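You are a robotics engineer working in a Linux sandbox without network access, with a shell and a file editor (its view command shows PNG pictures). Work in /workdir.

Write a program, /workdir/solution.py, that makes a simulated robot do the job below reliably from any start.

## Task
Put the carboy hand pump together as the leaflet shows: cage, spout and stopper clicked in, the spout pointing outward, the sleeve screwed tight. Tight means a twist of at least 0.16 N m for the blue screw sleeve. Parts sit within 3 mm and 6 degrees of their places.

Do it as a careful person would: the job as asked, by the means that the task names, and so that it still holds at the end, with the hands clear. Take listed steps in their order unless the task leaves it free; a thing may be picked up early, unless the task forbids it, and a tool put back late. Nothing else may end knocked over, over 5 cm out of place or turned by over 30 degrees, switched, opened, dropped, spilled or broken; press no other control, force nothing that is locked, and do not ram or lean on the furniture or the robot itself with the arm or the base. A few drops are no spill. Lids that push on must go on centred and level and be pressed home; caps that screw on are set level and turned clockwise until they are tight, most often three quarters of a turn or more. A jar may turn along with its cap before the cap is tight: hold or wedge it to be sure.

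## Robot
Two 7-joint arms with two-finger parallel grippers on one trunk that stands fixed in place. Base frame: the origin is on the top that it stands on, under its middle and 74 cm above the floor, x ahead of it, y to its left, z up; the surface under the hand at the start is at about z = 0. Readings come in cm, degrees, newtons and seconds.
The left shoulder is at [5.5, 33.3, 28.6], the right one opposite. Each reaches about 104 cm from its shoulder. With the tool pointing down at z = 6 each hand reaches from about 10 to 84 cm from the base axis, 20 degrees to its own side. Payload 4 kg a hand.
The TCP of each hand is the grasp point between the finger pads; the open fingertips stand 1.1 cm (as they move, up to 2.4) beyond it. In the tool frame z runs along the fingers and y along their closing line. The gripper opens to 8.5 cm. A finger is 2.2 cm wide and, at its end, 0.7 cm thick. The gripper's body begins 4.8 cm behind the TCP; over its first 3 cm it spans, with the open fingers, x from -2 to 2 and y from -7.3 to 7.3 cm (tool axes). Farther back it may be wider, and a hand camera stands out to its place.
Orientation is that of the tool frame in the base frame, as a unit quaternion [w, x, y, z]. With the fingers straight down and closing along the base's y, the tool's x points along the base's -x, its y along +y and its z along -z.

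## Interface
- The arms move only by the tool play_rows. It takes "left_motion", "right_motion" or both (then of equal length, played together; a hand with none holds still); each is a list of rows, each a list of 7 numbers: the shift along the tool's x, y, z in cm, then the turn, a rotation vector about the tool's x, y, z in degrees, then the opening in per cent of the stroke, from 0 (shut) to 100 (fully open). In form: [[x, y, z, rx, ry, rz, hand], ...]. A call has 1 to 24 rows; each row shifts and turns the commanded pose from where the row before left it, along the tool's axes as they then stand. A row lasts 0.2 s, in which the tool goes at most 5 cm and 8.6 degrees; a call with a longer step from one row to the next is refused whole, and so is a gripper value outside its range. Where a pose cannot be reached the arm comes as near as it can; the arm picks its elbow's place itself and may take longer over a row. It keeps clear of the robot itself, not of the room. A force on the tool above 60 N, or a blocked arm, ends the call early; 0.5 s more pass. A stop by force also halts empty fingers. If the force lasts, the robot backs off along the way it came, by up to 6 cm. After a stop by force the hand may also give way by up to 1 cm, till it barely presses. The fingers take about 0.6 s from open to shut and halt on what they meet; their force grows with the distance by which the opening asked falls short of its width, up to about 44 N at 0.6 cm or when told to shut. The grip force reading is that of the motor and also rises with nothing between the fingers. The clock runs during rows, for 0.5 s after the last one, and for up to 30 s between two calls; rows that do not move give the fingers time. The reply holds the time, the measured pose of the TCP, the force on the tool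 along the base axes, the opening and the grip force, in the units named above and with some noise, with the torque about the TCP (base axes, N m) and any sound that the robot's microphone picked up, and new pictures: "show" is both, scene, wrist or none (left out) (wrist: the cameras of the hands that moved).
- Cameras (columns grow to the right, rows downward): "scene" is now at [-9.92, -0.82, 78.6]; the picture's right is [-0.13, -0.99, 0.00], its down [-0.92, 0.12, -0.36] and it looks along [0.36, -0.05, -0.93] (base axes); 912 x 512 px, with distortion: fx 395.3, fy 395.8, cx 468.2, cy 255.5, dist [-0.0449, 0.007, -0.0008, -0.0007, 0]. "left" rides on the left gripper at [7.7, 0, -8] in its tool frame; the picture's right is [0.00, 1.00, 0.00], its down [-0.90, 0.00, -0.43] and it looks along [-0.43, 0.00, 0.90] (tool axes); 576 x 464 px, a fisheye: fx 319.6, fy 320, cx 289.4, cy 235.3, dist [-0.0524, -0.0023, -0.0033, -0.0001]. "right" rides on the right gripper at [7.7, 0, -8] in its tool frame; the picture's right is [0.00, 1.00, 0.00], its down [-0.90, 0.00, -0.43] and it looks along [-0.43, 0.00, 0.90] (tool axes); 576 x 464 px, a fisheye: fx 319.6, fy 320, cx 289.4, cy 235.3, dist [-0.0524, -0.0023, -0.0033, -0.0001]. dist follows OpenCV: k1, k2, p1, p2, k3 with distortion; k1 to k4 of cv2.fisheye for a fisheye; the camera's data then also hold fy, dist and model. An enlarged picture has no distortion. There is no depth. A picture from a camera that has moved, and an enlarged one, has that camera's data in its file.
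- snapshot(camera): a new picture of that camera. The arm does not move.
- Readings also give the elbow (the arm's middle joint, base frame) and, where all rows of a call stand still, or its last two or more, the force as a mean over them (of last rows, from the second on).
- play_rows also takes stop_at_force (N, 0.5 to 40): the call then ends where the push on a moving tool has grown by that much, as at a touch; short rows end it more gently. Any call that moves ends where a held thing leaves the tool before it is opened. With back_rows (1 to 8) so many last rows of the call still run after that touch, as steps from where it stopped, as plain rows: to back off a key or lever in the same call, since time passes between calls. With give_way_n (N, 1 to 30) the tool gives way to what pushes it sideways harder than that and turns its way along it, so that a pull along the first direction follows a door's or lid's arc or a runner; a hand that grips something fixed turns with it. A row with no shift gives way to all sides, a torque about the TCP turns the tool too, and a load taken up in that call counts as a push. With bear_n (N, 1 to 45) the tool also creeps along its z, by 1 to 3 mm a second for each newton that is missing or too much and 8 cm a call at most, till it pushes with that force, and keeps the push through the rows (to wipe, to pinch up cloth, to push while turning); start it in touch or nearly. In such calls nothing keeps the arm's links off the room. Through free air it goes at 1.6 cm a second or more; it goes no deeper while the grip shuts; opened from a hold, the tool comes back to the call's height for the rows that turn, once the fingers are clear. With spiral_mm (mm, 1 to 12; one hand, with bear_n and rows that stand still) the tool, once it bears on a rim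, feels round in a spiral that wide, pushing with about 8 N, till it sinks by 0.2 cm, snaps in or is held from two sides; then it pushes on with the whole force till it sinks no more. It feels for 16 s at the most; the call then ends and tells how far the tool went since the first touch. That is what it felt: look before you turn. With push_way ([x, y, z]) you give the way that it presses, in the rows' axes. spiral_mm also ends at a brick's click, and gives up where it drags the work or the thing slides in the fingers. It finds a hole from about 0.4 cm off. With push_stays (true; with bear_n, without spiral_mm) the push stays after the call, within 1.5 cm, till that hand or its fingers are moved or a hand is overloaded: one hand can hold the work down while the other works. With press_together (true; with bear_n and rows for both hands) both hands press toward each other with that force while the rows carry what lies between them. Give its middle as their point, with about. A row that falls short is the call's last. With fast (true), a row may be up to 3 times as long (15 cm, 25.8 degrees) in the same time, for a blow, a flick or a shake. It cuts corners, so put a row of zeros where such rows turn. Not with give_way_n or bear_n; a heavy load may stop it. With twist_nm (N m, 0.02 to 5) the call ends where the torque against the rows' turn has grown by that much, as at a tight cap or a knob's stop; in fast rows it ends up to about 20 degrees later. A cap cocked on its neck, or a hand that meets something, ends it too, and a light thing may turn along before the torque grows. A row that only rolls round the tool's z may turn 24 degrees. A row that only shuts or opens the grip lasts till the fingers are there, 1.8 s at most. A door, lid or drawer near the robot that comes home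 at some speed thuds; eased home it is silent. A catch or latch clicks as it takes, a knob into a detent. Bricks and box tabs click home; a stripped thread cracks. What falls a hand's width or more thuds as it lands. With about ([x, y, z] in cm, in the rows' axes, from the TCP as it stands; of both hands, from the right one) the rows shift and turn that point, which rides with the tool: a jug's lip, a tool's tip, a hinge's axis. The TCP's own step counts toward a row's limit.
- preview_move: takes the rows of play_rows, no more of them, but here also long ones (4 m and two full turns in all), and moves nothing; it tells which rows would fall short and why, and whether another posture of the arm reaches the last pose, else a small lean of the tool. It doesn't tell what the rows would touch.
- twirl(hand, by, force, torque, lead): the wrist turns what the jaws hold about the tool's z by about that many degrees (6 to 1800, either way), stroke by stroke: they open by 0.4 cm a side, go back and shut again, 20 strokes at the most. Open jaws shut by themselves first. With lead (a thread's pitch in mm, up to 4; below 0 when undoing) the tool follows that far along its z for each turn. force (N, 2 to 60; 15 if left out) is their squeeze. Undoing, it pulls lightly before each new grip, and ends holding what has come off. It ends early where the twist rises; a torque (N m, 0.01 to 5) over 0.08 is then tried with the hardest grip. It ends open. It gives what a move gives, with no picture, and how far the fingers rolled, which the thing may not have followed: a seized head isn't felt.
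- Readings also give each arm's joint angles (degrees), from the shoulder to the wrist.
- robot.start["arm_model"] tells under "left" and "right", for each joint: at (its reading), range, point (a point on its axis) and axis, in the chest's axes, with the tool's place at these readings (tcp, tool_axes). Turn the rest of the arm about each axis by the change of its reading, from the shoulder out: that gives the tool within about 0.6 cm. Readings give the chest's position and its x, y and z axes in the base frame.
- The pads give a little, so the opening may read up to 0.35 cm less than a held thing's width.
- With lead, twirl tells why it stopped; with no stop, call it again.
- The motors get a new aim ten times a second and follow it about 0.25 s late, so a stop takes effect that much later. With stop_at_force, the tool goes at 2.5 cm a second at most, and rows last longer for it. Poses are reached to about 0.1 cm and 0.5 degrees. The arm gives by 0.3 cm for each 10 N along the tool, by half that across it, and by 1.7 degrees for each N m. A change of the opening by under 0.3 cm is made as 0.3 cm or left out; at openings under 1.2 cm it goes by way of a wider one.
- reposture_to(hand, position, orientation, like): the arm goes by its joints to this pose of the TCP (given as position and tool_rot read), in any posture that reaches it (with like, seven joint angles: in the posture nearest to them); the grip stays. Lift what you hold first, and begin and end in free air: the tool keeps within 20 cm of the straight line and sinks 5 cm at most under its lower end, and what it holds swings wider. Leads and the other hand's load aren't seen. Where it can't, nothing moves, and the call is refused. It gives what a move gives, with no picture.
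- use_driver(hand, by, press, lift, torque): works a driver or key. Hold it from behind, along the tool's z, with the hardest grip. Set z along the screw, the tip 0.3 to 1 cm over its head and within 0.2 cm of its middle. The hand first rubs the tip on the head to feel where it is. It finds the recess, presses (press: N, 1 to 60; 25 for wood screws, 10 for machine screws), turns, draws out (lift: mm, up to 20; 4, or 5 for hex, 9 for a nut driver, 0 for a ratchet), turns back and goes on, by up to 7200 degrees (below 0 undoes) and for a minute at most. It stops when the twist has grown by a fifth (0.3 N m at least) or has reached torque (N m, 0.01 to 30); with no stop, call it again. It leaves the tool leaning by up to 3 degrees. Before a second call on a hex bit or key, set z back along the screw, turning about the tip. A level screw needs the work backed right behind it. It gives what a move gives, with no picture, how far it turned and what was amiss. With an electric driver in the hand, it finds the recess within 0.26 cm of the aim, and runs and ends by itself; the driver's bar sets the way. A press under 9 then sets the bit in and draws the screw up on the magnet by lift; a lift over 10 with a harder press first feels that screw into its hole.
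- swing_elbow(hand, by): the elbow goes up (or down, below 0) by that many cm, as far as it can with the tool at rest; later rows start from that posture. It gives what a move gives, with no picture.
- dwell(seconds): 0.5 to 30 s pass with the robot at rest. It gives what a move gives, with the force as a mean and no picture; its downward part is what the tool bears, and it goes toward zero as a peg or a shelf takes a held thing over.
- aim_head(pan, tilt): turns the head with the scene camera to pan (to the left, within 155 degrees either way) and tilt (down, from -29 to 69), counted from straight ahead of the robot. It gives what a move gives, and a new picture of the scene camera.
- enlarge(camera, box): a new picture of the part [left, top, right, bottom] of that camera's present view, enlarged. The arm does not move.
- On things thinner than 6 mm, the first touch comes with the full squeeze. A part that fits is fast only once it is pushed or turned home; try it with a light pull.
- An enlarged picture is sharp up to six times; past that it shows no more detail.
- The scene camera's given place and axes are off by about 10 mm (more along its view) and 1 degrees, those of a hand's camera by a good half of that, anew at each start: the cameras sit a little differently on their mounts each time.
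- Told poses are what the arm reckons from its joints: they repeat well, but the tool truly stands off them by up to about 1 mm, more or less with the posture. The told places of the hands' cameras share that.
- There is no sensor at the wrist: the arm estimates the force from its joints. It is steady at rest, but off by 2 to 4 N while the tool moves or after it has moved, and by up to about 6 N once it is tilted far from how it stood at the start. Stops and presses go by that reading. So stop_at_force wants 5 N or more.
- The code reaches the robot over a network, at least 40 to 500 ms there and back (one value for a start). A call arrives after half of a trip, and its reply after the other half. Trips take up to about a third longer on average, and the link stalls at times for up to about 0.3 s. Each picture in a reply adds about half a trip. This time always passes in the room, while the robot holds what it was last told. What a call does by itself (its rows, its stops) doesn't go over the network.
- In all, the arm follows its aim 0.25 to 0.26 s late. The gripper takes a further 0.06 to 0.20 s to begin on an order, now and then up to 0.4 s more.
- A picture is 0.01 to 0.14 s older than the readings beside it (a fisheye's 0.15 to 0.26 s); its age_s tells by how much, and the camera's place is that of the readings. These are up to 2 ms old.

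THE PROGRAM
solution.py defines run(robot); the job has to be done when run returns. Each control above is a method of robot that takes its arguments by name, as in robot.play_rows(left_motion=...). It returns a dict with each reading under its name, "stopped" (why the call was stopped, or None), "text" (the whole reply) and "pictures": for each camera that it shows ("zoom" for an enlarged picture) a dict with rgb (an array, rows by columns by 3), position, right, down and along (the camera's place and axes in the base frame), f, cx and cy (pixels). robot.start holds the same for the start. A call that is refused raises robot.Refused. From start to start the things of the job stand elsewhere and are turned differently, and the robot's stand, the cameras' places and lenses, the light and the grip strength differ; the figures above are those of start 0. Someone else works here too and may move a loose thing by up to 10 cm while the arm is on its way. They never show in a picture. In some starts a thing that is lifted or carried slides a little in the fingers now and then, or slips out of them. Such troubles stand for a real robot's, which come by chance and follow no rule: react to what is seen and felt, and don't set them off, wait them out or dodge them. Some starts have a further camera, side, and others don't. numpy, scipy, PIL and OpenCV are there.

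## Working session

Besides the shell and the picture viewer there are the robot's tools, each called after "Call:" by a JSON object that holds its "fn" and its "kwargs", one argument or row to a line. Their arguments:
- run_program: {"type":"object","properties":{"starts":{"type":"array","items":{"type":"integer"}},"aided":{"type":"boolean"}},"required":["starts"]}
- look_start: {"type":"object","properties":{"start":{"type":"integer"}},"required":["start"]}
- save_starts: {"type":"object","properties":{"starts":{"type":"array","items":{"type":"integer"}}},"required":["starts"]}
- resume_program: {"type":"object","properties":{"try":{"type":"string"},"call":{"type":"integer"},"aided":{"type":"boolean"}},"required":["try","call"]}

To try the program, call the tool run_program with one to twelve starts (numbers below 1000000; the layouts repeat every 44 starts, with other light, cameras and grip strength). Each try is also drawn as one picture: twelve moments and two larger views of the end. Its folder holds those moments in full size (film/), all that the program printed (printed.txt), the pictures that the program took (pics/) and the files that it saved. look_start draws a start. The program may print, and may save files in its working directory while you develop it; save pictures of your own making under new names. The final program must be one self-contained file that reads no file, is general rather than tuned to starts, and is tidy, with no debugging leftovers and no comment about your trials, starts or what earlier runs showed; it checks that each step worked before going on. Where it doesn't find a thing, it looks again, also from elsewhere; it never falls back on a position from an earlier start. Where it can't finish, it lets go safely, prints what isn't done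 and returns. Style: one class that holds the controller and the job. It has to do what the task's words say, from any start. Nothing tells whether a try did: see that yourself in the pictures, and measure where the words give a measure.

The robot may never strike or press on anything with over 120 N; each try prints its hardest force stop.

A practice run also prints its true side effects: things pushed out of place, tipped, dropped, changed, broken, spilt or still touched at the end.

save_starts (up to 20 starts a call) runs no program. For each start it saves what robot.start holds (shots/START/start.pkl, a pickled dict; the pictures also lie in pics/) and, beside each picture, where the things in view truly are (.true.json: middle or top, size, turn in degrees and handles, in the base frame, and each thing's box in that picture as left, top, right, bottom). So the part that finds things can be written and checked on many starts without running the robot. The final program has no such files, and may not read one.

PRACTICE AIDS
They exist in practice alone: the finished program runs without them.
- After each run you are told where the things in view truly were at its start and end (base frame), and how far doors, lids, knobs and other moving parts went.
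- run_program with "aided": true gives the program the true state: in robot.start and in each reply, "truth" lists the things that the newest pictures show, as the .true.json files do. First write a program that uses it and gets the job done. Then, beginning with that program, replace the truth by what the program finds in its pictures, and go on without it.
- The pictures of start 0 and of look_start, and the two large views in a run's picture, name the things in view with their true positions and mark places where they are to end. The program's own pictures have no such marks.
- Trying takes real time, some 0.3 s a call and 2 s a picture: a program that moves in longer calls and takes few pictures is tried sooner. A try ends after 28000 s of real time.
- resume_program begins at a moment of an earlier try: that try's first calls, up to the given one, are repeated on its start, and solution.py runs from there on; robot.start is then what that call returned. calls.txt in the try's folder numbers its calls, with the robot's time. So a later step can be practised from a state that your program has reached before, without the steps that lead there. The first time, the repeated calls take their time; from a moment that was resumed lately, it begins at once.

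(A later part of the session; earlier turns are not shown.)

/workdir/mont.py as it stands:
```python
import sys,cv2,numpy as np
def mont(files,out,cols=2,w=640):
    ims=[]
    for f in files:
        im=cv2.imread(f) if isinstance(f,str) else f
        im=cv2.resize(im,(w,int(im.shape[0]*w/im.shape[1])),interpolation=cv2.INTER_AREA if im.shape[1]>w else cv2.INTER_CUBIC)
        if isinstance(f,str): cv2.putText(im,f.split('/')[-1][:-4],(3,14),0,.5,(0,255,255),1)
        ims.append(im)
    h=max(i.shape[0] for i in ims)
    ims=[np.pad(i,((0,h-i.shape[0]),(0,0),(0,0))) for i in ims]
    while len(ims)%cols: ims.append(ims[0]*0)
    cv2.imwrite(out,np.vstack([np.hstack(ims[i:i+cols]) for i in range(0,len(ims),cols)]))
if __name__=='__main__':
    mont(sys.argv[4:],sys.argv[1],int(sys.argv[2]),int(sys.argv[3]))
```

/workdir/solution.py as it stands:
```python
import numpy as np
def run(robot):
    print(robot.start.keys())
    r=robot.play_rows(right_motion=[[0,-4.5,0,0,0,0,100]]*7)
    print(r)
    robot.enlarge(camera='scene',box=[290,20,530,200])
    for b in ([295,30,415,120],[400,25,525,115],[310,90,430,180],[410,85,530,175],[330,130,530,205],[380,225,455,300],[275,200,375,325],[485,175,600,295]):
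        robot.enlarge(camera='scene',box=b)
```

View /workdir/m.png

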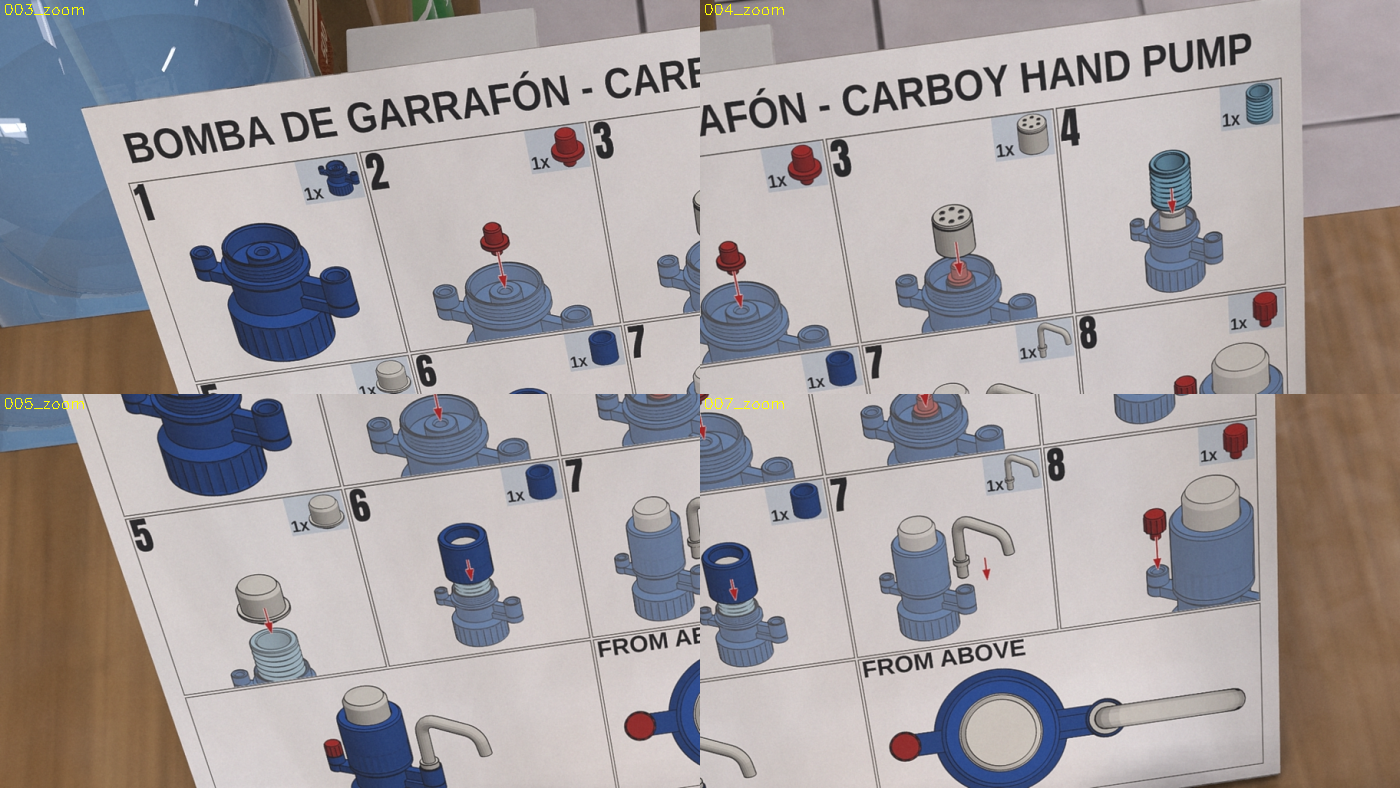

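View /workdir/m2.png

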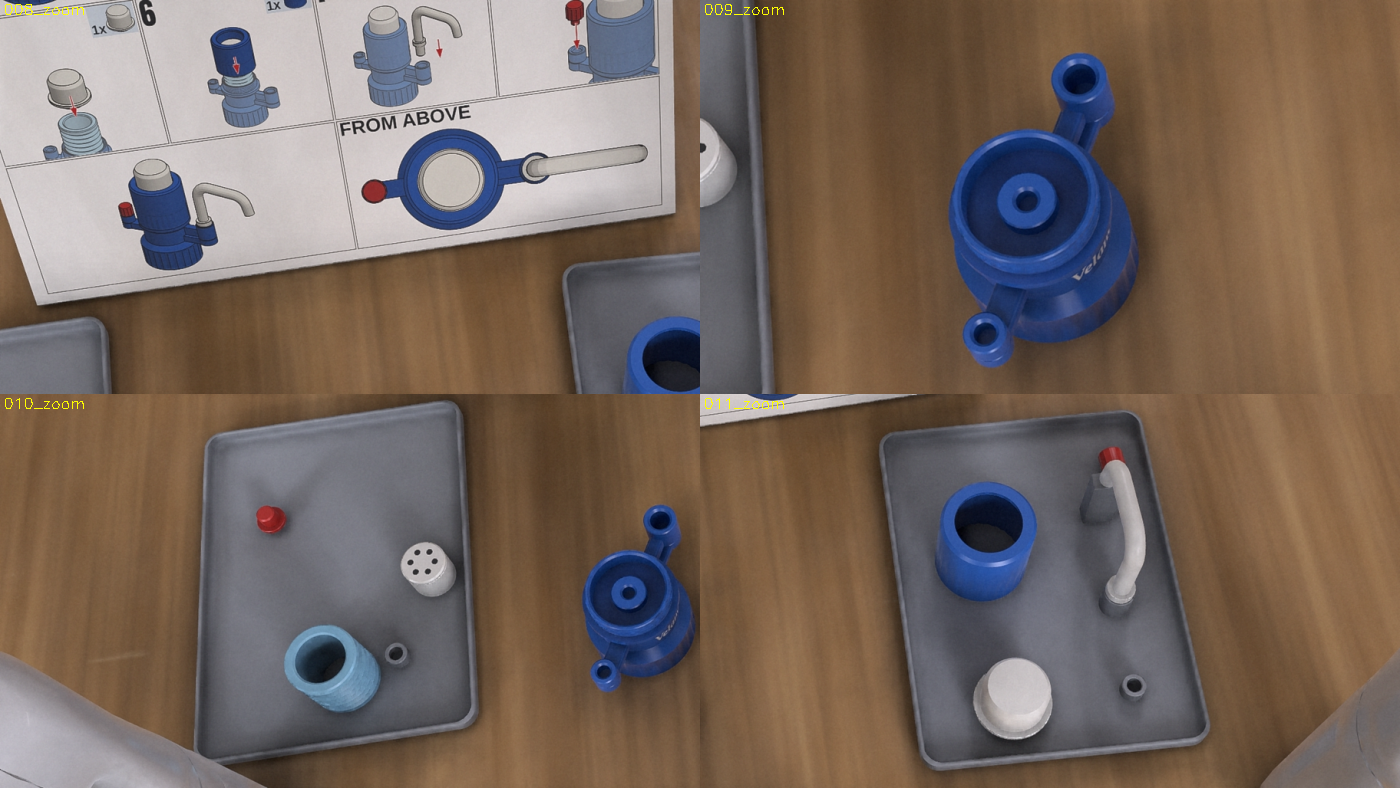

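```bash
cd /workdir; cat > lay2.py <<'E'
import json,glob,pickle,numpy as np
short={'hand pump body':'body','red mushroom valve':'valve','pale blue bellows':'bell','white push top':'top','white valve cage':'cage','blue screw sleeve':'slv','white spout':'spout','red vent stopper':'stop','hand pump leaflet':'leaf','spout parts tray':'trayS','valve parts tray':'trayV'}
A={}
for s in range(28):
    T={}
    for f in glob.glob(f'shots/{s}/pics/*.true.json'):
        for t in json.load(open(f))['things']: T[t['name']]=t
    for k,t in T.items():
        A.setdefault(k,{}).setdefault((tuple(t['size']),t['tilt'],tuple(t['foot_top_z'])),[]).append(s)
for k,v in A.items():
    print(k)
    for a,b in v.items(): print('   ',a,b)
E
python3 lay2.py; python3 mont.py m.png 3 600 shots/{2,3,5,7,9,13,15,20,23}/pics/000_scene.png
```

```text
Traceback (most recent call last):
  File "/workdir/lay2.py", line 9, in <module>
    A.setdefault(k,{}).setdefault((tuple(t['size']),t['tilt'],tuple(t['foot_top_z'])),[]).append(s)
                                         ~^^^^^^^^
KeyError: 'size'
```

View /workdir/m.png

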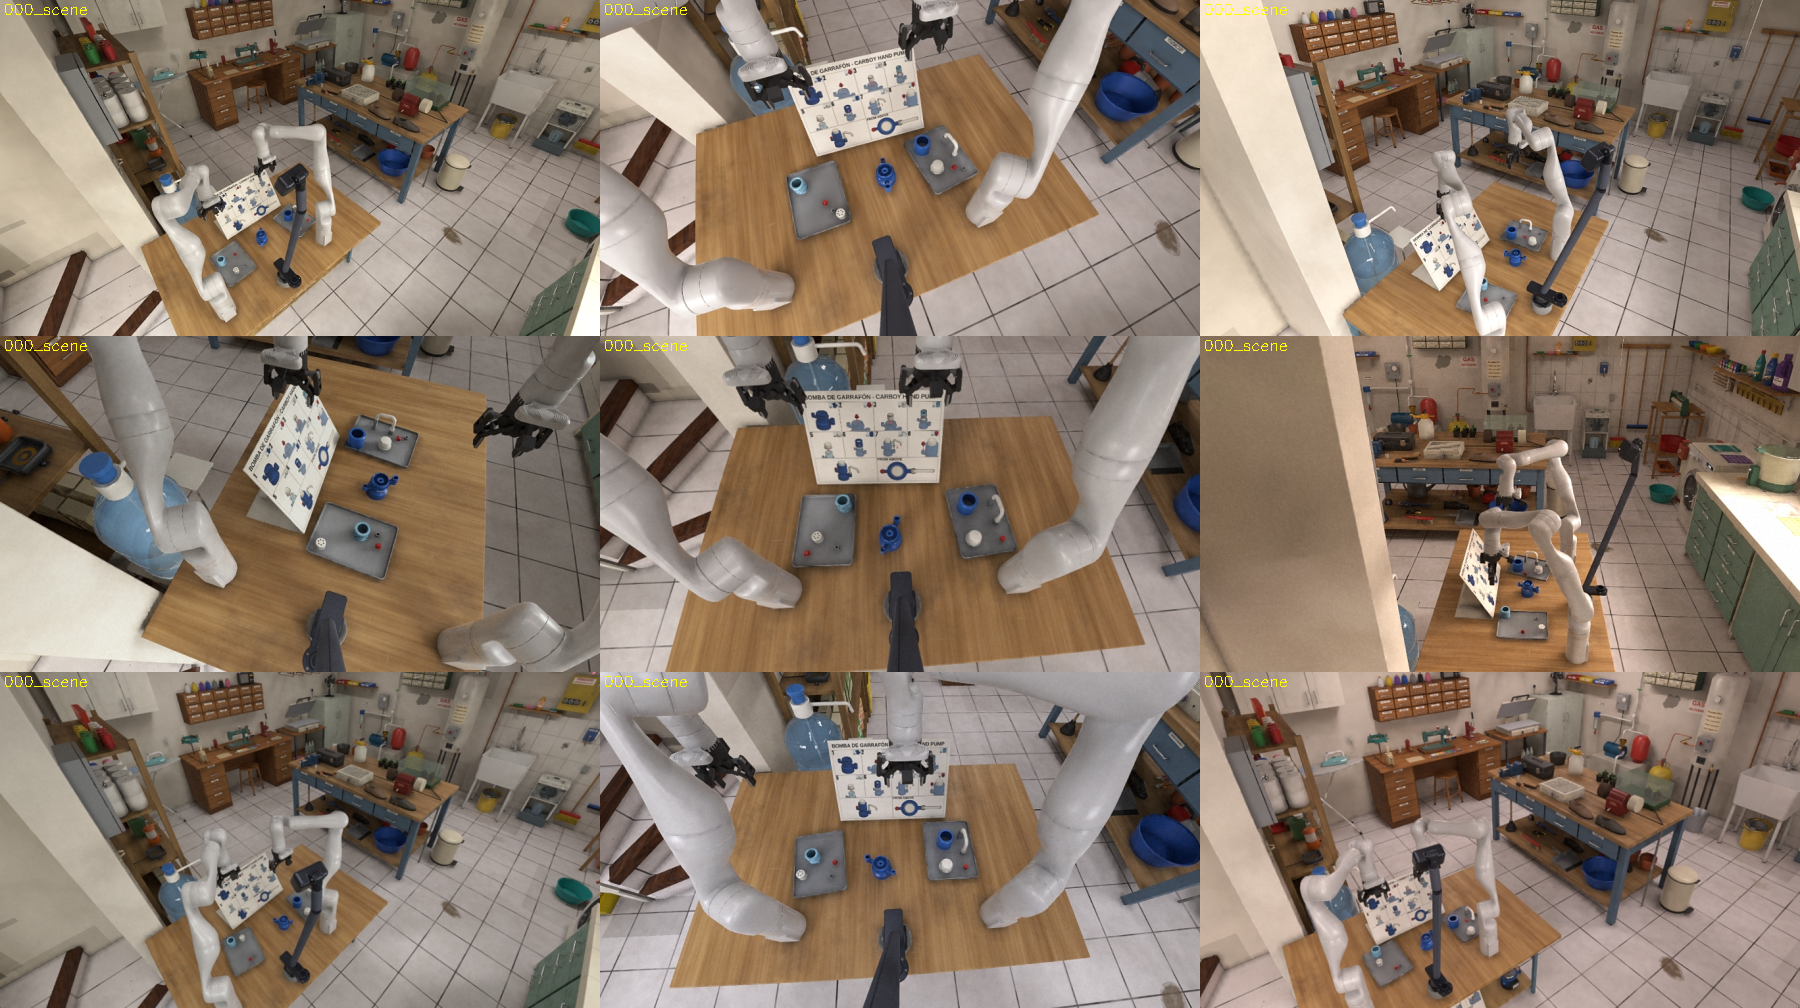

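```bash
cd /workdir; sed -i "s/    for k,t in T.items():/    for k,t in T.items():\n        if 'size' not in t: print(s,t); continue/" lay2.py; python3 lay2.py
```

```text
1 {'name': 'carboy pump', 'centre': [93.0, 26.0, 26.7], 'handles': [[93.0, 26.0, 27.5]], 'moves': 'slides', 'axis': [0.0, 0.0, -1.0], 'now': -0.0, 'shut_open': [0.0, 3.0], 'box': [417, 474, 428, 486]}
8 {'name': 'carboy pump', 'centre': [93.0, 21.0, 26.7], 'handles': [[93.0, 21.0, 27.5]], 'moves': 'slides', 'axis': [0.0, 0.0, -1.0], 'now': -0.0, 'shut_open': [0.0, 3.0], 'box': [415, 468, 452, 503]}
9 {'name': 'carboy pump', 'centre': [88.0, 31.0, 26.7], 'handles': [[88.0, 31.0, 27.5]], 'moves': 'slides', 'axis': [0.0, 0.0, -1.0], 'now': -0.0, 'shut_open': [0.0, 3.0]}
11 {'name': 'carboy pump', 'centre': [93.0, 36.0, 26.7], 'handles': [[93.0, 36.0, 27.5]], 'moves': 'slides', 'axis': [0.0, 0.0, -1.0], 'now': -0.0, 'shut_open': [0.0, 3.0]}
12 {'name': 'carboy pump', 'centre': [93.0, 36.0, 26.7], 'handles': [[93.0, 36.0, 27.5]], 'moves': 'slides', 'axis': [0.0, 0.0, -1.0], 'now': -0.0, 'shut_open': [0.0, 3.0]}
19 {'name': 'carboy pump', 'centre': [93.0, 36.0, 26.7], 'handles': [[93.0, 36.0, 27.5]], 'moves': 'slides', 'axis': [0.0, 0.0, -1.0], 'now': -0.0, 'shut_open': [0.0, 3.0]}
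21 {'name': 'carboy pump', 'centre': [93.0, 21.0, 26.7], 'handles': [[93.0, 21.0, 27.5]], 'moves': 'slides', 'axis': [0.0, 0.0, -1.0], 'now': -0.0, 'shut_open': [0.0, 3.0], 'box': [419, 469, 456, 504]}
hand pump body
    ((12.2, 6.8, 7.3), 0, (0.0, 7.3)) [0, 1, 2, 3, 4, 5, 6, 7, 8, 9, 10, 11, 12, 13, 14, 15, 16, 17, 18, 19, 20, 21, 22, 23, 24, 25, 26, 27]
red mushroom valve
    ((1.9, 1.9, 2.0), 0, (0.4, 2.4)) [0, 1, 2, 3, 4, 5, 6, 7, 8, 9, 10, 11, 12, 13, 14, 15, 16, 17, 18, 19, 20, 21, 22, 23, 24, 25, 26, 27]
pale blue bellows
    ((4.5, 4.5, 4.6), 0, (0.4, 5.0)) [0, 1, 2, 3, 4, 5, 6, 7, 8, 9, 10, 11, 12, 13, 14, 15, 16, 17, 18, 19, 20, 21, 22, 23, 24, 25, 26, 27]
white push top
    ((4.9, 4.9, 3.7), 0, (0.4, 4.1)) [0, 1, 2, 3, 4, 5, 6, 7, 8, 9, 10, 12, 13, 14, 15, 16, 17, 18, 19, 20, 21, 22, 23, 24, 25, 26, 27]
    ((4.9, 4.9, 3.7), 2, (0.4, 4.2)) [11]
white valve cage
    ((3.0, 3.0, 2.6), 0, (0.4, 3.0)) [0, 1, 2, 3, 4, 5, 6, 7, 8, 9, 10, 11, 12, 13, 14, 15, 16, 17, 18, 19, 20, 21, 22, 23, 24, 25, 26, 27]
blue screw sleeve
    ((6.0, 6.0, 5.3), 0, (0.4, 5.7)) [0, 1, 2, 3, 4, 5, 6, 7, 8, 9, 10, 11, 12, 13, 14, 15, 16, 17, 18, 19, 20, 21, 22, 23, 24, 25, 26, 27]
white spout
    ((8.1, 1.8, 8.1), 1, (0.5, 8.8)) [0, 1, 2, 3, 4, 5, 6, 7, 8, 9, 10, 11, 12, 13, 14, 15, 16, 17, 18, 19, 20, 21, 22, 23, 24, 25, 26, 27]
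red vent stopper
    ((1.6, 1.6, 2.0), 90, (0.4, 2.0)) [0, 1, 3, 4, 5, 6, 8, 10, 11, 12, 13, 15, 16, 17, 18, 22, 23, 24, 26, 27]
    ((1.6, 1.6, 2.0), 0, (0.6, 2.6)) [2, 9, 14, 19, 20, 21, 25]
    ((1.6, 1.6, 2.0), 90, (0.2, 2.1)) [7]
hand pump leaflet
    ((42.0, 19.3, 26.5), 0, (0.0, 26.5)) [0, 1, 2, 3, 4, 5, 6, 7, 8, 9, 10, 11, 12, 13, 14, 15, 16, 17, 18, 19, 20, 21, 22, 23, 24, 25, 26, 27]
spout parts tray
    ((18.0, 24.0, 5.0), 0, (0.0, 5.1)) [0, 1, 2, 3, 4, 5, 6, 7, 8, 9, 10, 11, 12, 13, 14, 15, 16, 17, 18, 19, 20, 21, 22, 23, 24, 25, 26, 27]
valve parts tray
    ((18.0, 24.0, 1.3), 0, (0.0, 1.3)) [0, 2, 3, 4, 6, 7, 8, 9, 10, 11, 12, 13, 14, 15, 16, 17, 18, 19, 20, 21, 22, 23, 24, 25, 26, 27]
```

```bash
mkdir -p /workdir/dev; cd /workdir/dev; cat > base.py <<'E'
import numpy as np, cv2, pickle, json
from scipy.spatial.transform import Rotation as Rot
def rv(v): return Rot.from_rotvec(np.radians(v)).as_matrix()
def tool(yaw,pitch=0,roll=0):
    # yaw: heading of the camera's look; pitch>0: fingers point forward (towards heading)
    return rv([0,0,yaw])@rv([0,-pitch,0])@rv([roll,0,0])@np.diag([-1.,1,-1])
CAM=np.array([7.7,0,-8.])
class Dev:
    def __init__(s,robot):
        s.r=robot; s.last=robot.start; s.open={h:100 for h in('left','right')}; s.n=0
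        s.truth={}
        s.take(robot.start)
    def take(s,r):
        if 'left_position' in r: s.last=r
        for t in r.get('truth',[]): s.truth[t['name']]=t
        return r
    def T(s,k):
        return [t for n,t in s.truth.items() if n.endswith(k)][0]
    def pose(s,h):
        q=s.last[h+'_tool_rot']
        return np.array(s.last[h+'_position']),Rot.from_quat([*q[1:],q[0]]).as_matrix()
    def rows(s,h,p,R=None,step=4.5,turn=8.):
        p0,R0=s.pose(h); p=np.array(p,float); R=R0 if R is None else R
        w=Rot.from_matrix(R0.T@R).as_rotvec(degrees=True)
        n=int(max(1,np.ceil(np.linalg.norm(p-p0)/step),np.ceil(np.linalg.norm(w)/turn)))
        return [[*map(float,(R0@rv(w*i/n)).T@(p-p0)/n),*map(float,w/n),s.open[h]] for i in range(n)]
    def go(s,h,p,R=None,step=4.5,**k):
        rows=s.rows(h,p,R,step)
        for i in range(0,len(rows),24):
            r=s.take(s.r.play_rows(**{h+'_motion':rows[i:i+24]},**k))
            if r['stopped']: print('STOP',r['stopped']); break
        e=np.linalg.norm(s.pose(h)[0]-p)
        if e>.3: print('short',h,np.round(p,1),s.pose(h)[0],s.last[h+'_joint angles'])
        return r
    def jump(s,h,p,R,like=None):
        q=Rot.from_matrix(R).as_quat()
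        k={} if like is None else {'like':list(map(float,like))}
        return s.take(s.r.reposture_to(hand=h,position=list(map(float,p)),orientation=[float(q[3]),*map(float,q[:3])],**k))
    def grip(s,h,w,n=1):
        s.open[h]=float(np.clip(w/8.5*100,0,100))
        return s.take(s.r.play_rows(**{h+'_motion':[[0,0,0,0,0,0,s.open[h]]]*n}))
    def zoom(s,h,pt,size):
        p,R=s.pose(h); a=np.radians(25.55)
        C=R@np.array([[0,-np.cos(a),-np.sin(a)],[1,0,0],[0,-np.sin(a),np.cos(a)]]); c=p+R@CAM
        v=C.T@(np.array(pt)-c); th=np.arctan2(np.hypot(v[0],v[1]),v[2]); d=th*(1-.0524*th**2)*319.6
        u=np.array([289.4,235.3])+d*v[:2]/np.hypot(v[0],v[1]); half=max(48,319.6*size/2/np.linalg.norm(v))
        b=[int(max(0,u[0]-half)),int(max(0,u[1]-half*.8)),int(min(576,u[0]+half)),int(min(464,u[1]+half*.8))]
        return s.take(s.r.enlarge(camera=h,box=b))['pictures']['zoom']
    def show(s,h,tag=''):
        r=s.last; print(tag,r['time'],r[h+'_position'],'F',r[h+'_ft_force'],'T',r[h+'_wrist_torque'],'w',r[h+'_gripper_width'],r[h+'_finger_force'],r['stopped'],[l for l in r['text'].split('\n') if not l.startswith(('left_','right_','chest','head','time'))])
E
cat > e1.py <<'E'
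def run(robot):
    d=Dev(robot)
    d.go('right',[34,-30,30],tool(-20))
    h='left'
    d.go(h,[33,30,26],tool(60))
    print(d.last['left_joint angles'])
    def view(pt,yaw,el,dist,size):
        pitch=90-el-25.55
        R=tool(yaw,pitch); a=np.radians(25.55); al=R@np.array([-np.sin(a+.25),0,np.cos(a+.25)])
        p=np.array(pt)-al*dist-R@CAM
        d.go(h,p,R); print(np.round(p,1),d.last[h+'_joint angles'])
        return d.zoom(h,pt,size)
    for k,sz in (('valve',5),('cage',6),('bellows',8)):
        c=d.T(k)['centre']
        view(c,90,60,20,sz)
        robot.snapshot(camera=h)
E
cat base.py e1.py > ../solution.py
```

```text
(no output)
```

Call:
{"fn": "run_program", "kwargs": {
  "starts": [0],
  "aided": true
}}

```text
start 0: the program ran to its end; ended at 14 s after 11 calls; force stops 0; side effects: none; picture: runs/005_start0/film.png
truly, at the start (base frame, cm): hand pump body middle [19.0, 7.8, 3.7], turned -25.0 degrees; red mushroom valve middle [29.6, 32.5, 1.4], turned -9.0 degrees; pale blue bellows middle [17.7, 27.6, 2.7], turned 82.0 degrees; white push top middle [16.1, -15.3, 2.3], turned 162.0 degrees; white valve cage middle [24.2, 21.7, 1.7], turned -35.0 degrees; blue screw sleeve middle [26.5, -15.3, 3.1], turned -169.0 degrees; white spout middle [25.4, -23.4, 4.6], turned -2.0 degrees; red vent stopper middle [31.9, -25.2, 1.2], turned 130.0 degrees; hand pump leaflet middle [49.1, 3.1, 13.3], turned -89.0 degrees; spout parts tray middle [24.3, -18.5, 2.5], turned -92.0 degrees; valve parts tray middle [25.2, 28.2, 0.7], turned -89.0 degrees
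truly, at the end (base frame, cm): hand pump body middle [19.0, 7.8, 3.7], turned -25.0 degrees; red mushroom valve middle [29.6, 32.5, 1.4], turned -9.0 degrees; pale blue bellows middle [17.7, 27.6, 2.7], turned 82.0 degrees; white push top middle [16.1, -15.3, 2.3], turned 162.0 degrees; white valve cage middle [24.2, 21.7, 1.7], turned -35.0 degrees; blue screw sleeve middle [26.5, -15.3, 3.1], turned -169.0 degrees; white spout middle [25.4, -23.4, 4.6], turned -2.0 degrees; red vent stopper middle [31.9, -25.2, 1.2], turned 130.0 degrees; valve parts tray middle [25.2, 28.2, 0.7], turned -89.0 degrees; spout parts tray middle [24.3, -18.5, 2.5], turned -92.0 degrees; hand pump leaflet middle [49.1, 3.1, 13.3], turned -89.0 degrees
[-73.9, 17.0, -95.4, 115.7, 18.6, 67.4, 90.6]
[29.6 26.8  8.3] [-6.4, 22.7, -32.6, 138.7, 35.0, 28.3, 33.6]
[24.2 16.   8.6] [20.1, 23.2, -34.2, 136.3, 31.3, 31.6, 10.1]
short left [17.7 21.9  9.6] [19.81 20.03  9.25] [9.3, 19.7, -47.0, 145.0, 35.3, 29.7, 3.0]
[17.7 21.9  9.6] [9.3, 19.7, -47.0, 145.0, 35.3, 29.7, 3.0]
```

```bash
cd /workdir; P=runs/005_start0/pics; ls $P; python3 mont.py m.png 3 576 $P/0*_zoom.png $(ls $P/0*_left.png | tail -3)
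```

```text
000_left.json
000_left.png
000_right.json
000_right.png
000_scene.json
000_scene.png
005_zoom.json
005_zoom.png
006_left.json
006_left.png
008_zoom.json
008_zoom.png
009_left.json
009_left.png
012_zoom.json
012_zoom.png
013_left.json
013_left.png
```

View /workdir/m.png

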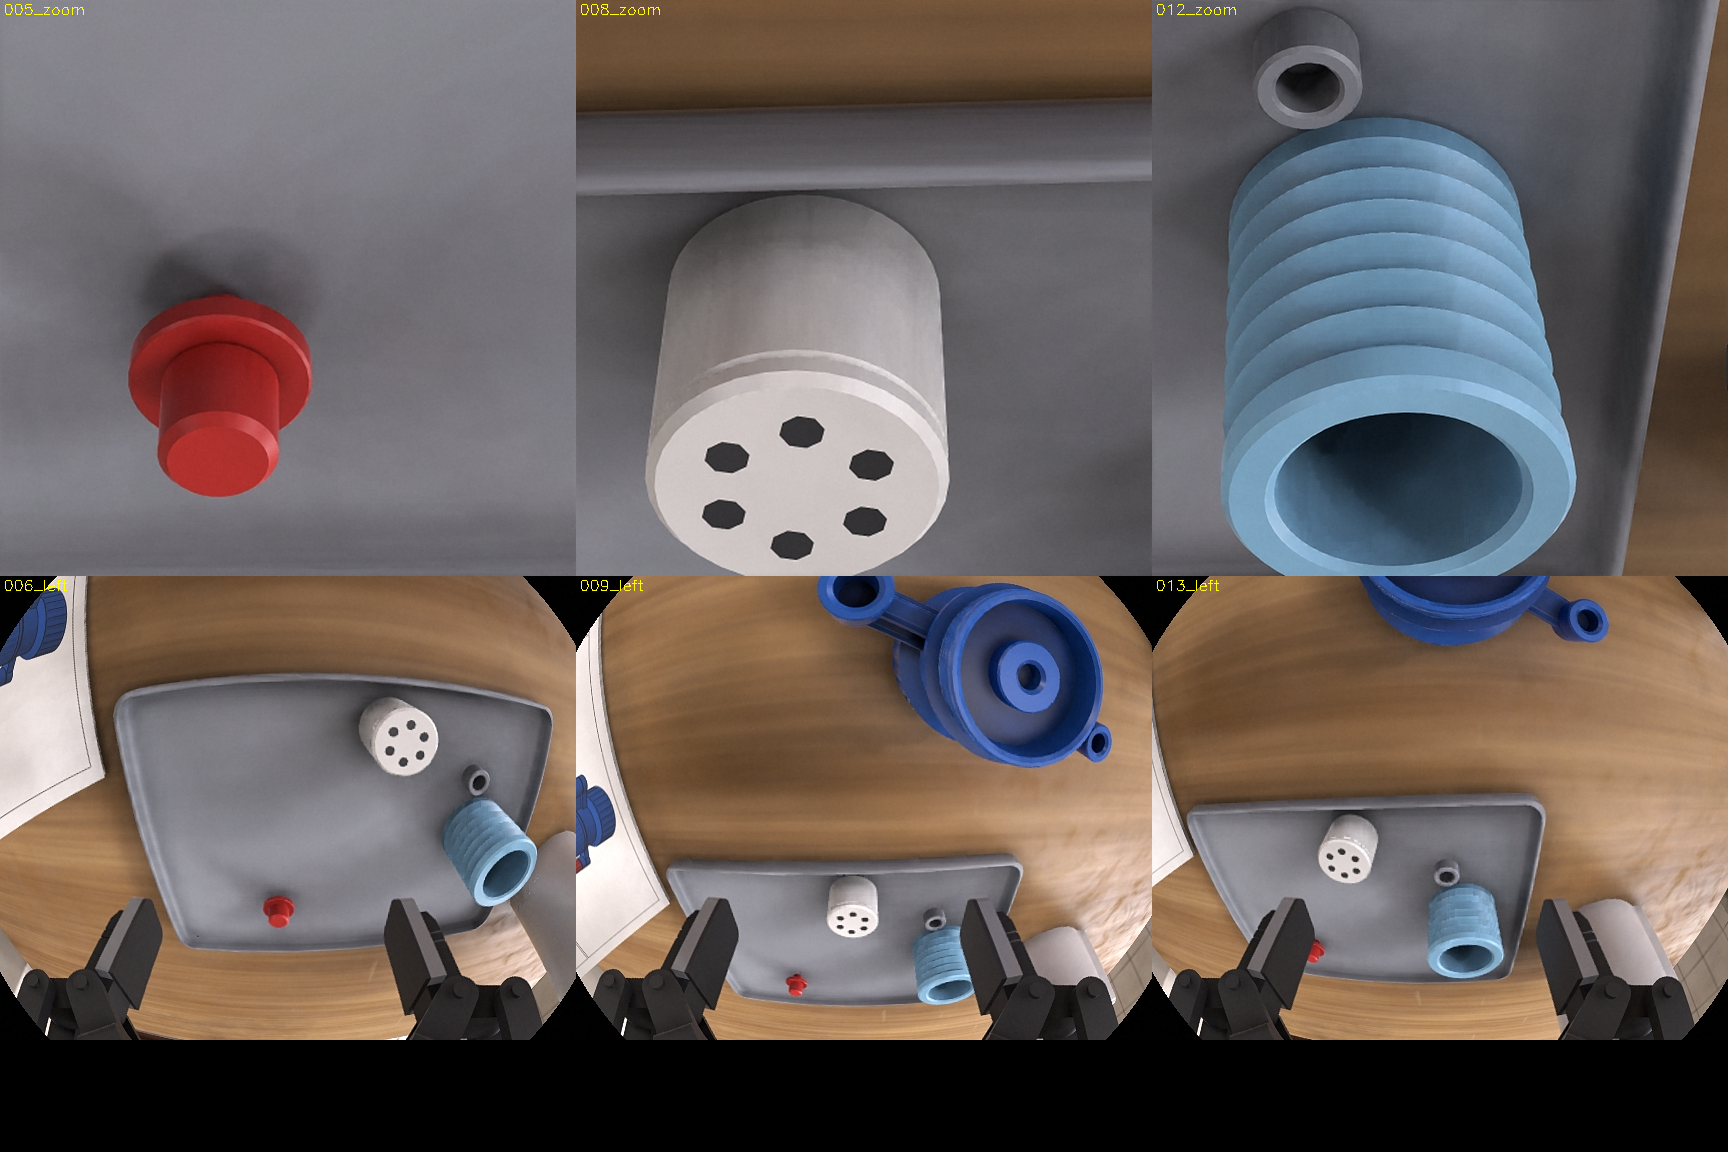

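```bash
cd /workdir/dev; cat > e2.py <<'E'
def run(robot):
    d=Dev(robot); log=[]
    def view(h,pt,yaw,el,dist,size,tag,jump=False):
        pitch=90-el-25.55
        R=tool(yaw,pitch); a=np.radians(25.55); al=R@np.array([-np.sin(a),0,np.cos(a)])
        p=np.array(pt)-al*dist-R@CAM
        try:
            (d.jump if jump else d.go)(h,p,R)
        except robot.Refused as e: print('refused',tag,e); return
        z=d.zoom(h,pt,size); log.append((tag,h,z,{k:v for k,v in d.last.items() if k!='pictures'},dict(d.truth)))
    d.go('left',[36,34,30],tool(20)); d.go('right',[36,-20,32],tool(-20))
    robot.aim_head(pan=0,tilt=68); d.take(robot.snapshot(camera='scene'))
    S=np.array([30,0,30.])
    for k,zg,w in (('valve',2.9,3.5),('cage',2.9,5),('bellows',4.6,6.5)):
        c=np.array(d.T(k)['centre'])
        d.go('left',[28,45,40],tool(20))
        d.grip('right',w)
        d.go('right',[c[0],c[1],15],tool(0)); d.go('right',[c[0],c[1],zg],step=2)
        d.grip('right',0); d.show('right',k)
        d.go('right',[c[0],c[1],20]); d.go('right',S,tool(-90))
        pt=S+[0,0,c[2]-zg]
        view('left',pt,-90,0,22,8,k+'_side',True)
        view('left',pt,-90,-25,22,8,k+'_under')
        if k=='valve':
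            view('left',S+[0,0,10],-90,0,30,32,'grip_front')
            d.go('right',S,tool(0)); view('left',S+[0,0,10],-90,0,30,32,'grip_side')
        d.jump('left',[28,45,40],tool(20))
        d.go('right',[c[0],c[1],15],tool(0)); d.go('right',[c[0],c[1],zg+.05],step=2); d.grip('right',w); d.go('right',[c[0],c[1],20])
        d.go('right',S+[0,-15,0])
    pickle.dump(log,open('log.pkl','wb'))
E
cat base.py e2.py > ../solution.py
```

```text
(no output)
```

Call:
{"fn": "run_program", "kwargs": {
  "starts": [6],
  "aided": true
}}

```text
start 6: the program ran to its end; ended at 156 s after 60 calls; force stops 0; side effects: none; picture: runs/006_start6/film.png
truly, at the start (base frame, cm): hand pump body middle [30.2, 1.5, 3.7], turned 115.0 degrees; red mushroom valve middle [26.1, 26.2, 1.4], turned 109.0 degrees; pale blue bellows middle [34.9, 30.5, 2.7], turned -173.0 degrees; white push top middle [22.2, -14.7, 2.3], turned -32.0 degrees; white valve cage middle [21.8, 27.0, 1.7], turned 80.0 degrees; blue screw sleeve middle [34.6, -17.3, 3.1], turned -12.0 degrees; white spout middle [30.7, -24.1, 4.6], turned 2.0 degrees; red vent stopper middle [23.2, -23.4, 1.2], turned 23.0 degrees; hand pump leaflet middle [53.7, 5.2, 13.3], turned -87.0 degrees; valve parts tray middle [28.7, 28.2, 0.7], turned -91.0 degrees; spout parts tray middle [29.2, -19.4, 2.5], turned -88.0 degrees
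truly, at the end (base frame, cm): hand pump body middle [30.2, 1.5, 3.7], turned 115.0 degrees; red mushroom valve middle [26.1, 26.2, 1.4], turned 109.0 degrees; pale blue bellows middle [34.8, 30.4, 2.7], turned -173.0 degrees; white push top middle [22.2, -14.7, 2.3], turned -32.0 degrees; white valve cage middle [21.7, 26.9, 1.7], turned 77.0 degrees; blue screw sleeve middle [34.6, -17.3, 3.1], turned -12.0 degrees; white spout middle [30.7, -24.1, 4.6], turned 2.0 degrees; red vent stopper middle [23.2, -23.4, 1.2], turned 23.0 degrees; spout parts tray middle [29.2, -19.4, 2.5], turned -88.0 degrees; hand pump leaflet middle [53.7, 5.2, 13.3], turned -87.0 degrees; valve parts tray middle [28.7, 28.2, 0.7], turned -91.0 degrees
valve 18.7 [26.11, 26.32, 2.92] F [0.4, 0.7, 2.5] T [0.13, -0.11, 0.05] w 1.87 37.7 None ["right joints allow a turn about the tool's z of: [310.0, -90.0]"]
short right [21.8 27.   2.9] [21.85 26.97  3.4 ] [72.6, 57.8, -5.5, 64.6, 5.6, 58.0, 101.5]
cage 75.5 [21.91, 26.82, 3.69] F [-0.6, -6.8, 14.3] T [-0.28, -0.07, -0.09] w 2.89 38.3 None ["right joints allow a turn about the tool's z of: [310.0, -100.0]"]
short right [21.8 27.  20. ] [21.74 27.01 19.24] [72.5, 48.3, -6.3, 53.8, 4.6, 78.1, 102.3]
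short right [21.8 27.   2.9] [21.85 26.94  3.66] [72.4, 57.6, -5.8, 64.7, 5.8, 58.1, 101.1]
short right [21.8 27.  20. ] [21.81 26.94 19.37] [71.8, 48.3, -8.1, 53.7, 6.1, 78.3, 101.3]
bellows 121.2 [34.97, 30.39, 4.63] F [-0.4, 0.7, 0.1] T [0.02, -0.14, -0.03] w 4.45 37.3 None ["right joints allow a turn about the tool's z of: [300.0, -70.0]"]
```

```bash
cd /workdir; P=runs/006_start6/pics; ls runs/006_start6; python3 mont.py m.png 4 450 $P/0*_zoom.png
```

```text
calls.txt
film
film.png
log.pkl
pics
printed.txt
solution.py
```

View /workdir/m.png

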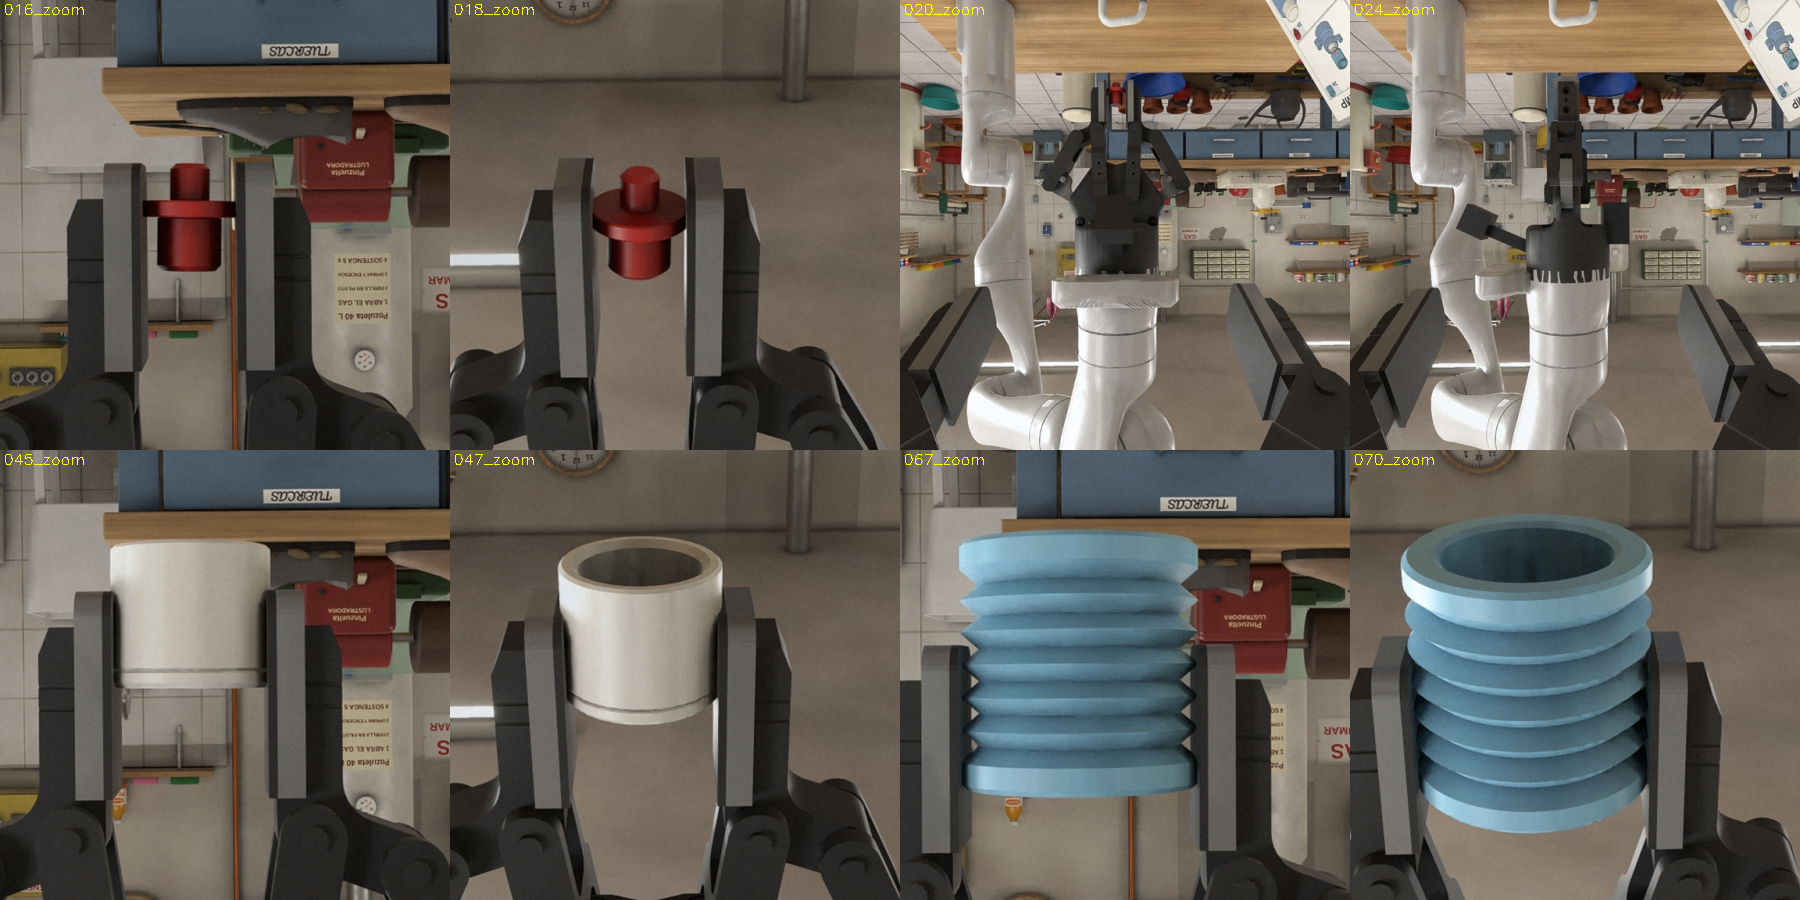

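```bash
cd /workdir/dev; cat > e3.py <<'E'
def run(robot):
    d=Dev(robot); log=[]
    def view(h,pt,yaw,el,dist,size,tag,jump=False):
        pitch=90-el-25.55
        R=tool(yaw,pitch); a=np.radians(25.55); al=R@np.array([-np.sin(a),0,np.cos(a)])
        p=np.array(pt)-al*dist-R@CAM
        try:
            (d.jump if jump else d.go)(h,p,R)
        except robot.Refused as e: print('refused',tag,e); return
        z=d.zoom(h,pt,size); log.append((tag,h,z,{k:v for k,v in d.last.items() if k!='pictures'},dict(d.truth)))
    d.go('left',[36,34,30],tool(20)); d.go('right',[36,-20,32],tool(-20))
    robot.aim_head(pan=0,tilt=68); d.take(robot.snapshot(camera='scene'))
    S=np.array([30,0,30.])
    T0=dict(d.truth)
    h,o='left','right'
    for k,zg,w,yaw,size in (('body',8.7,7.5,115,16),('top',4.8,6,0,8),('sleeve',6.4,8,0,9),('spout',9.9,4,2,13),('stopper',2.85,3.5,23,5)):
        d.truth.update(T0)
        c=np.array(d.T(k)['centre'])
        d.jump(o,[28,-50,40],tool(-20))
        d.grip(h,w)
        d.go(h,[c[0],c[1],20],tool(yaw)); d.go(h,[c[0],c[1],zg],step=2)
        d.grip(h,0); d.show(h,k)
        d.go(h,[c[0],c[1],20]); d.go(h,S,tool(0 if k in('body','spout','stopper') else 90))
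        pt=S+[0,0,c[2]-zg]
        if k=='stopper':
            view(o,pt,90,-30,20,size,k+'_side',True)
            d.go(h,S,tool(0,45)); view(o,S+tool(0,45)@[0,0,1.6],90,-10,20,size,k+'_side2')
            d.go(h,S,tool(90)); view(o,pt,90,-20,20,size,k+'_end')
        else:
            view(o,pt,90,0,22,size,k+'_side',True)
            view(o,pt,90,-25,22,size,k+'_under')
        d.jump(o,[28,-50,40],tool(-20))
        if k=='spout': c[:2]=[15,5]; zg=8.0
        d.go(h,[c[0],c[1],20],tool(yaw)); d.go(h,[c[0],c[1],zg+.05+(2.5 if k=='spout' else 0)],step=2); d.grip(h,w); d.go(h,[c[0],c[1],20])
        if k=='body':
            view(h,[c[0],c[1],7],60,80,13,15,'body_top')
            view(h,[c[0],c[1],7],30,50,15,15,'body_obl')
        d.go(h,S+[0,15,0])
    view(h,[30,-24,2],90-180+90,60,20,20,'tray')
    pickle.dump(log,open('log.pkl','wb'))
E
cat base.py e3.py > ../solution.py
```

```text
(no output)
```

Call:
{"fn": "run_program", "kwargs": {
  "starts": [6],
  "aided": true
}}

```text
start 6: the program ran to its end; ended at 246 s after 99 calls; force stops 0; side effects: none; picture: runs/007_start6/film.png
truly, at the start (base frame, cm): hand pump body middle [30.2, 1.5, 3.7], turned 115.0 degrees; red mushroom valve middle [26.1, 26.2, 1.4], turned 109.0 degrees; pale blue bellows middle [34.9, 30.5, 2.7], turned -173.0 degrees; white push top middle [22.2, -14.7, 2.3], turned -32.0 degrees; white valve cage middle [21.8, 27.0, 1.7], turned 80.0 degrees; blue screw sleeve middle [34.6, -17.3, 3.1], turned -12.0 degrees; white spout middle [30.7, -24.1, 4.6], turned 2.0 degrees; red vent stopper middle [23.2, -23.4, 1.2], turned 23.0 degrees; hand pump leaflet middle [53.7, 5.2, 13.3], turned -87.0 degrees; valve parts tray middle [28.7, 28.2, 0.7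], turned -91.0 degrees; spout parts tray middle [29.2, -19.4, 2.5], turned -88.0 degrees
truly, at the end (base frame, cm): hand pump body middle [30.2, 1.6, 3.7], turned 115.0 degrees; red mushroom valve middle [26.1, 26.2, 1.4], turned 109.0 degrees; pale blue bellows middle [34.9, 30.5, 2.7], turned -173.0 degrees; white push top middle [22.3, -14.7, 2.3], turned -33.0 degrees; white valve cage middle [21.8, 27.0, 1.7], turned 80.0 degrees; blue screw sleeve middle [29.3, -18.0, 3.1], turned -14.0 degrees; white spout middle [18.9, 5.9, 0.8], turned -20.0 degrees; red vent stopper middle [27.7, -36.6, 0.8], turned -32.0 degrees; spout parts tray middle [29.2, -19.4, 2.5], turned -88.0 degrees; hand pump leaflet middle [53.7, 5.2, 13.3], turned -87.0 degrees
body 19.0 [30.21, 1.48, 8.8] F [1.4, -1.6, 1.0] T [0.24, 0.19, 0.0] w 5.25 38.0 None ["left joints allow a turn about the tool's z of: [230.0, -250.0]"]
top 75.2 [22.13, -14.77, 4.82] F [1.5, -1.0, -0.2] T [0.11, 0.04, -0.03] w 4.03 37.3 None ["left joints allow a turn about the tool's z of: [110.0, -280.0]"]
sleeve 121.5 [34.51, -17.38, 6.39] F [2.0, 0.2, 0.3] T [0.0, 0.26, -0.17] w 0.0 30.4 None ["left joints allow a turn about the tool's z of: [90.0, -330.0]"]
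short left [ 30.7 -24.1  20. ] [ 30.99 -24.06  20.2 ] [60.3, 48.9, -14.8, 52.1, 11.2, 79.9, 105.7]
spout 166.7 [30.61, -24.0, 9.85] F [2.9, -0.7, -0.4] T [0.03, 0.3, 0.04] w 1.2 37.9 None ["left joints allow a turn about the tool's z of: [90.0, -320.0]"]
stopper 205.4 [23.24, -23.44, 2.86] F [0.9, -1.7, 0.9] T [0.14, -0.14, -0.13] w 1.92 37.6 None ["left joints allow a turn about the tool's z of: [120.0, -300.0]"]
short left [ 23.2 -23.4  20. ] [ 24.18 -19.72  21.5 ] [64.1, 38.6, -12.9, 69.3, 8.3, 72.9, 70.0]
short left [ 23.2 -23.4   2.9] [ 24.21 -19.72  21.55] [64.0, 38.5, -12.9, 69.4, 8.3, 72.8, 70.0]
short left [ 23.2 -23.4  20. ] [ 24.21 -19.71  21.54] [64.0, 38.5, -12.9, 69.4, 8.3, 72.8, 70.0]
```

```bash
cd /workdir; P=runs/007_start6/pics; python3 mont.py m.png 5 380 $P/*_zoom.png
```

```text
(no output)
```

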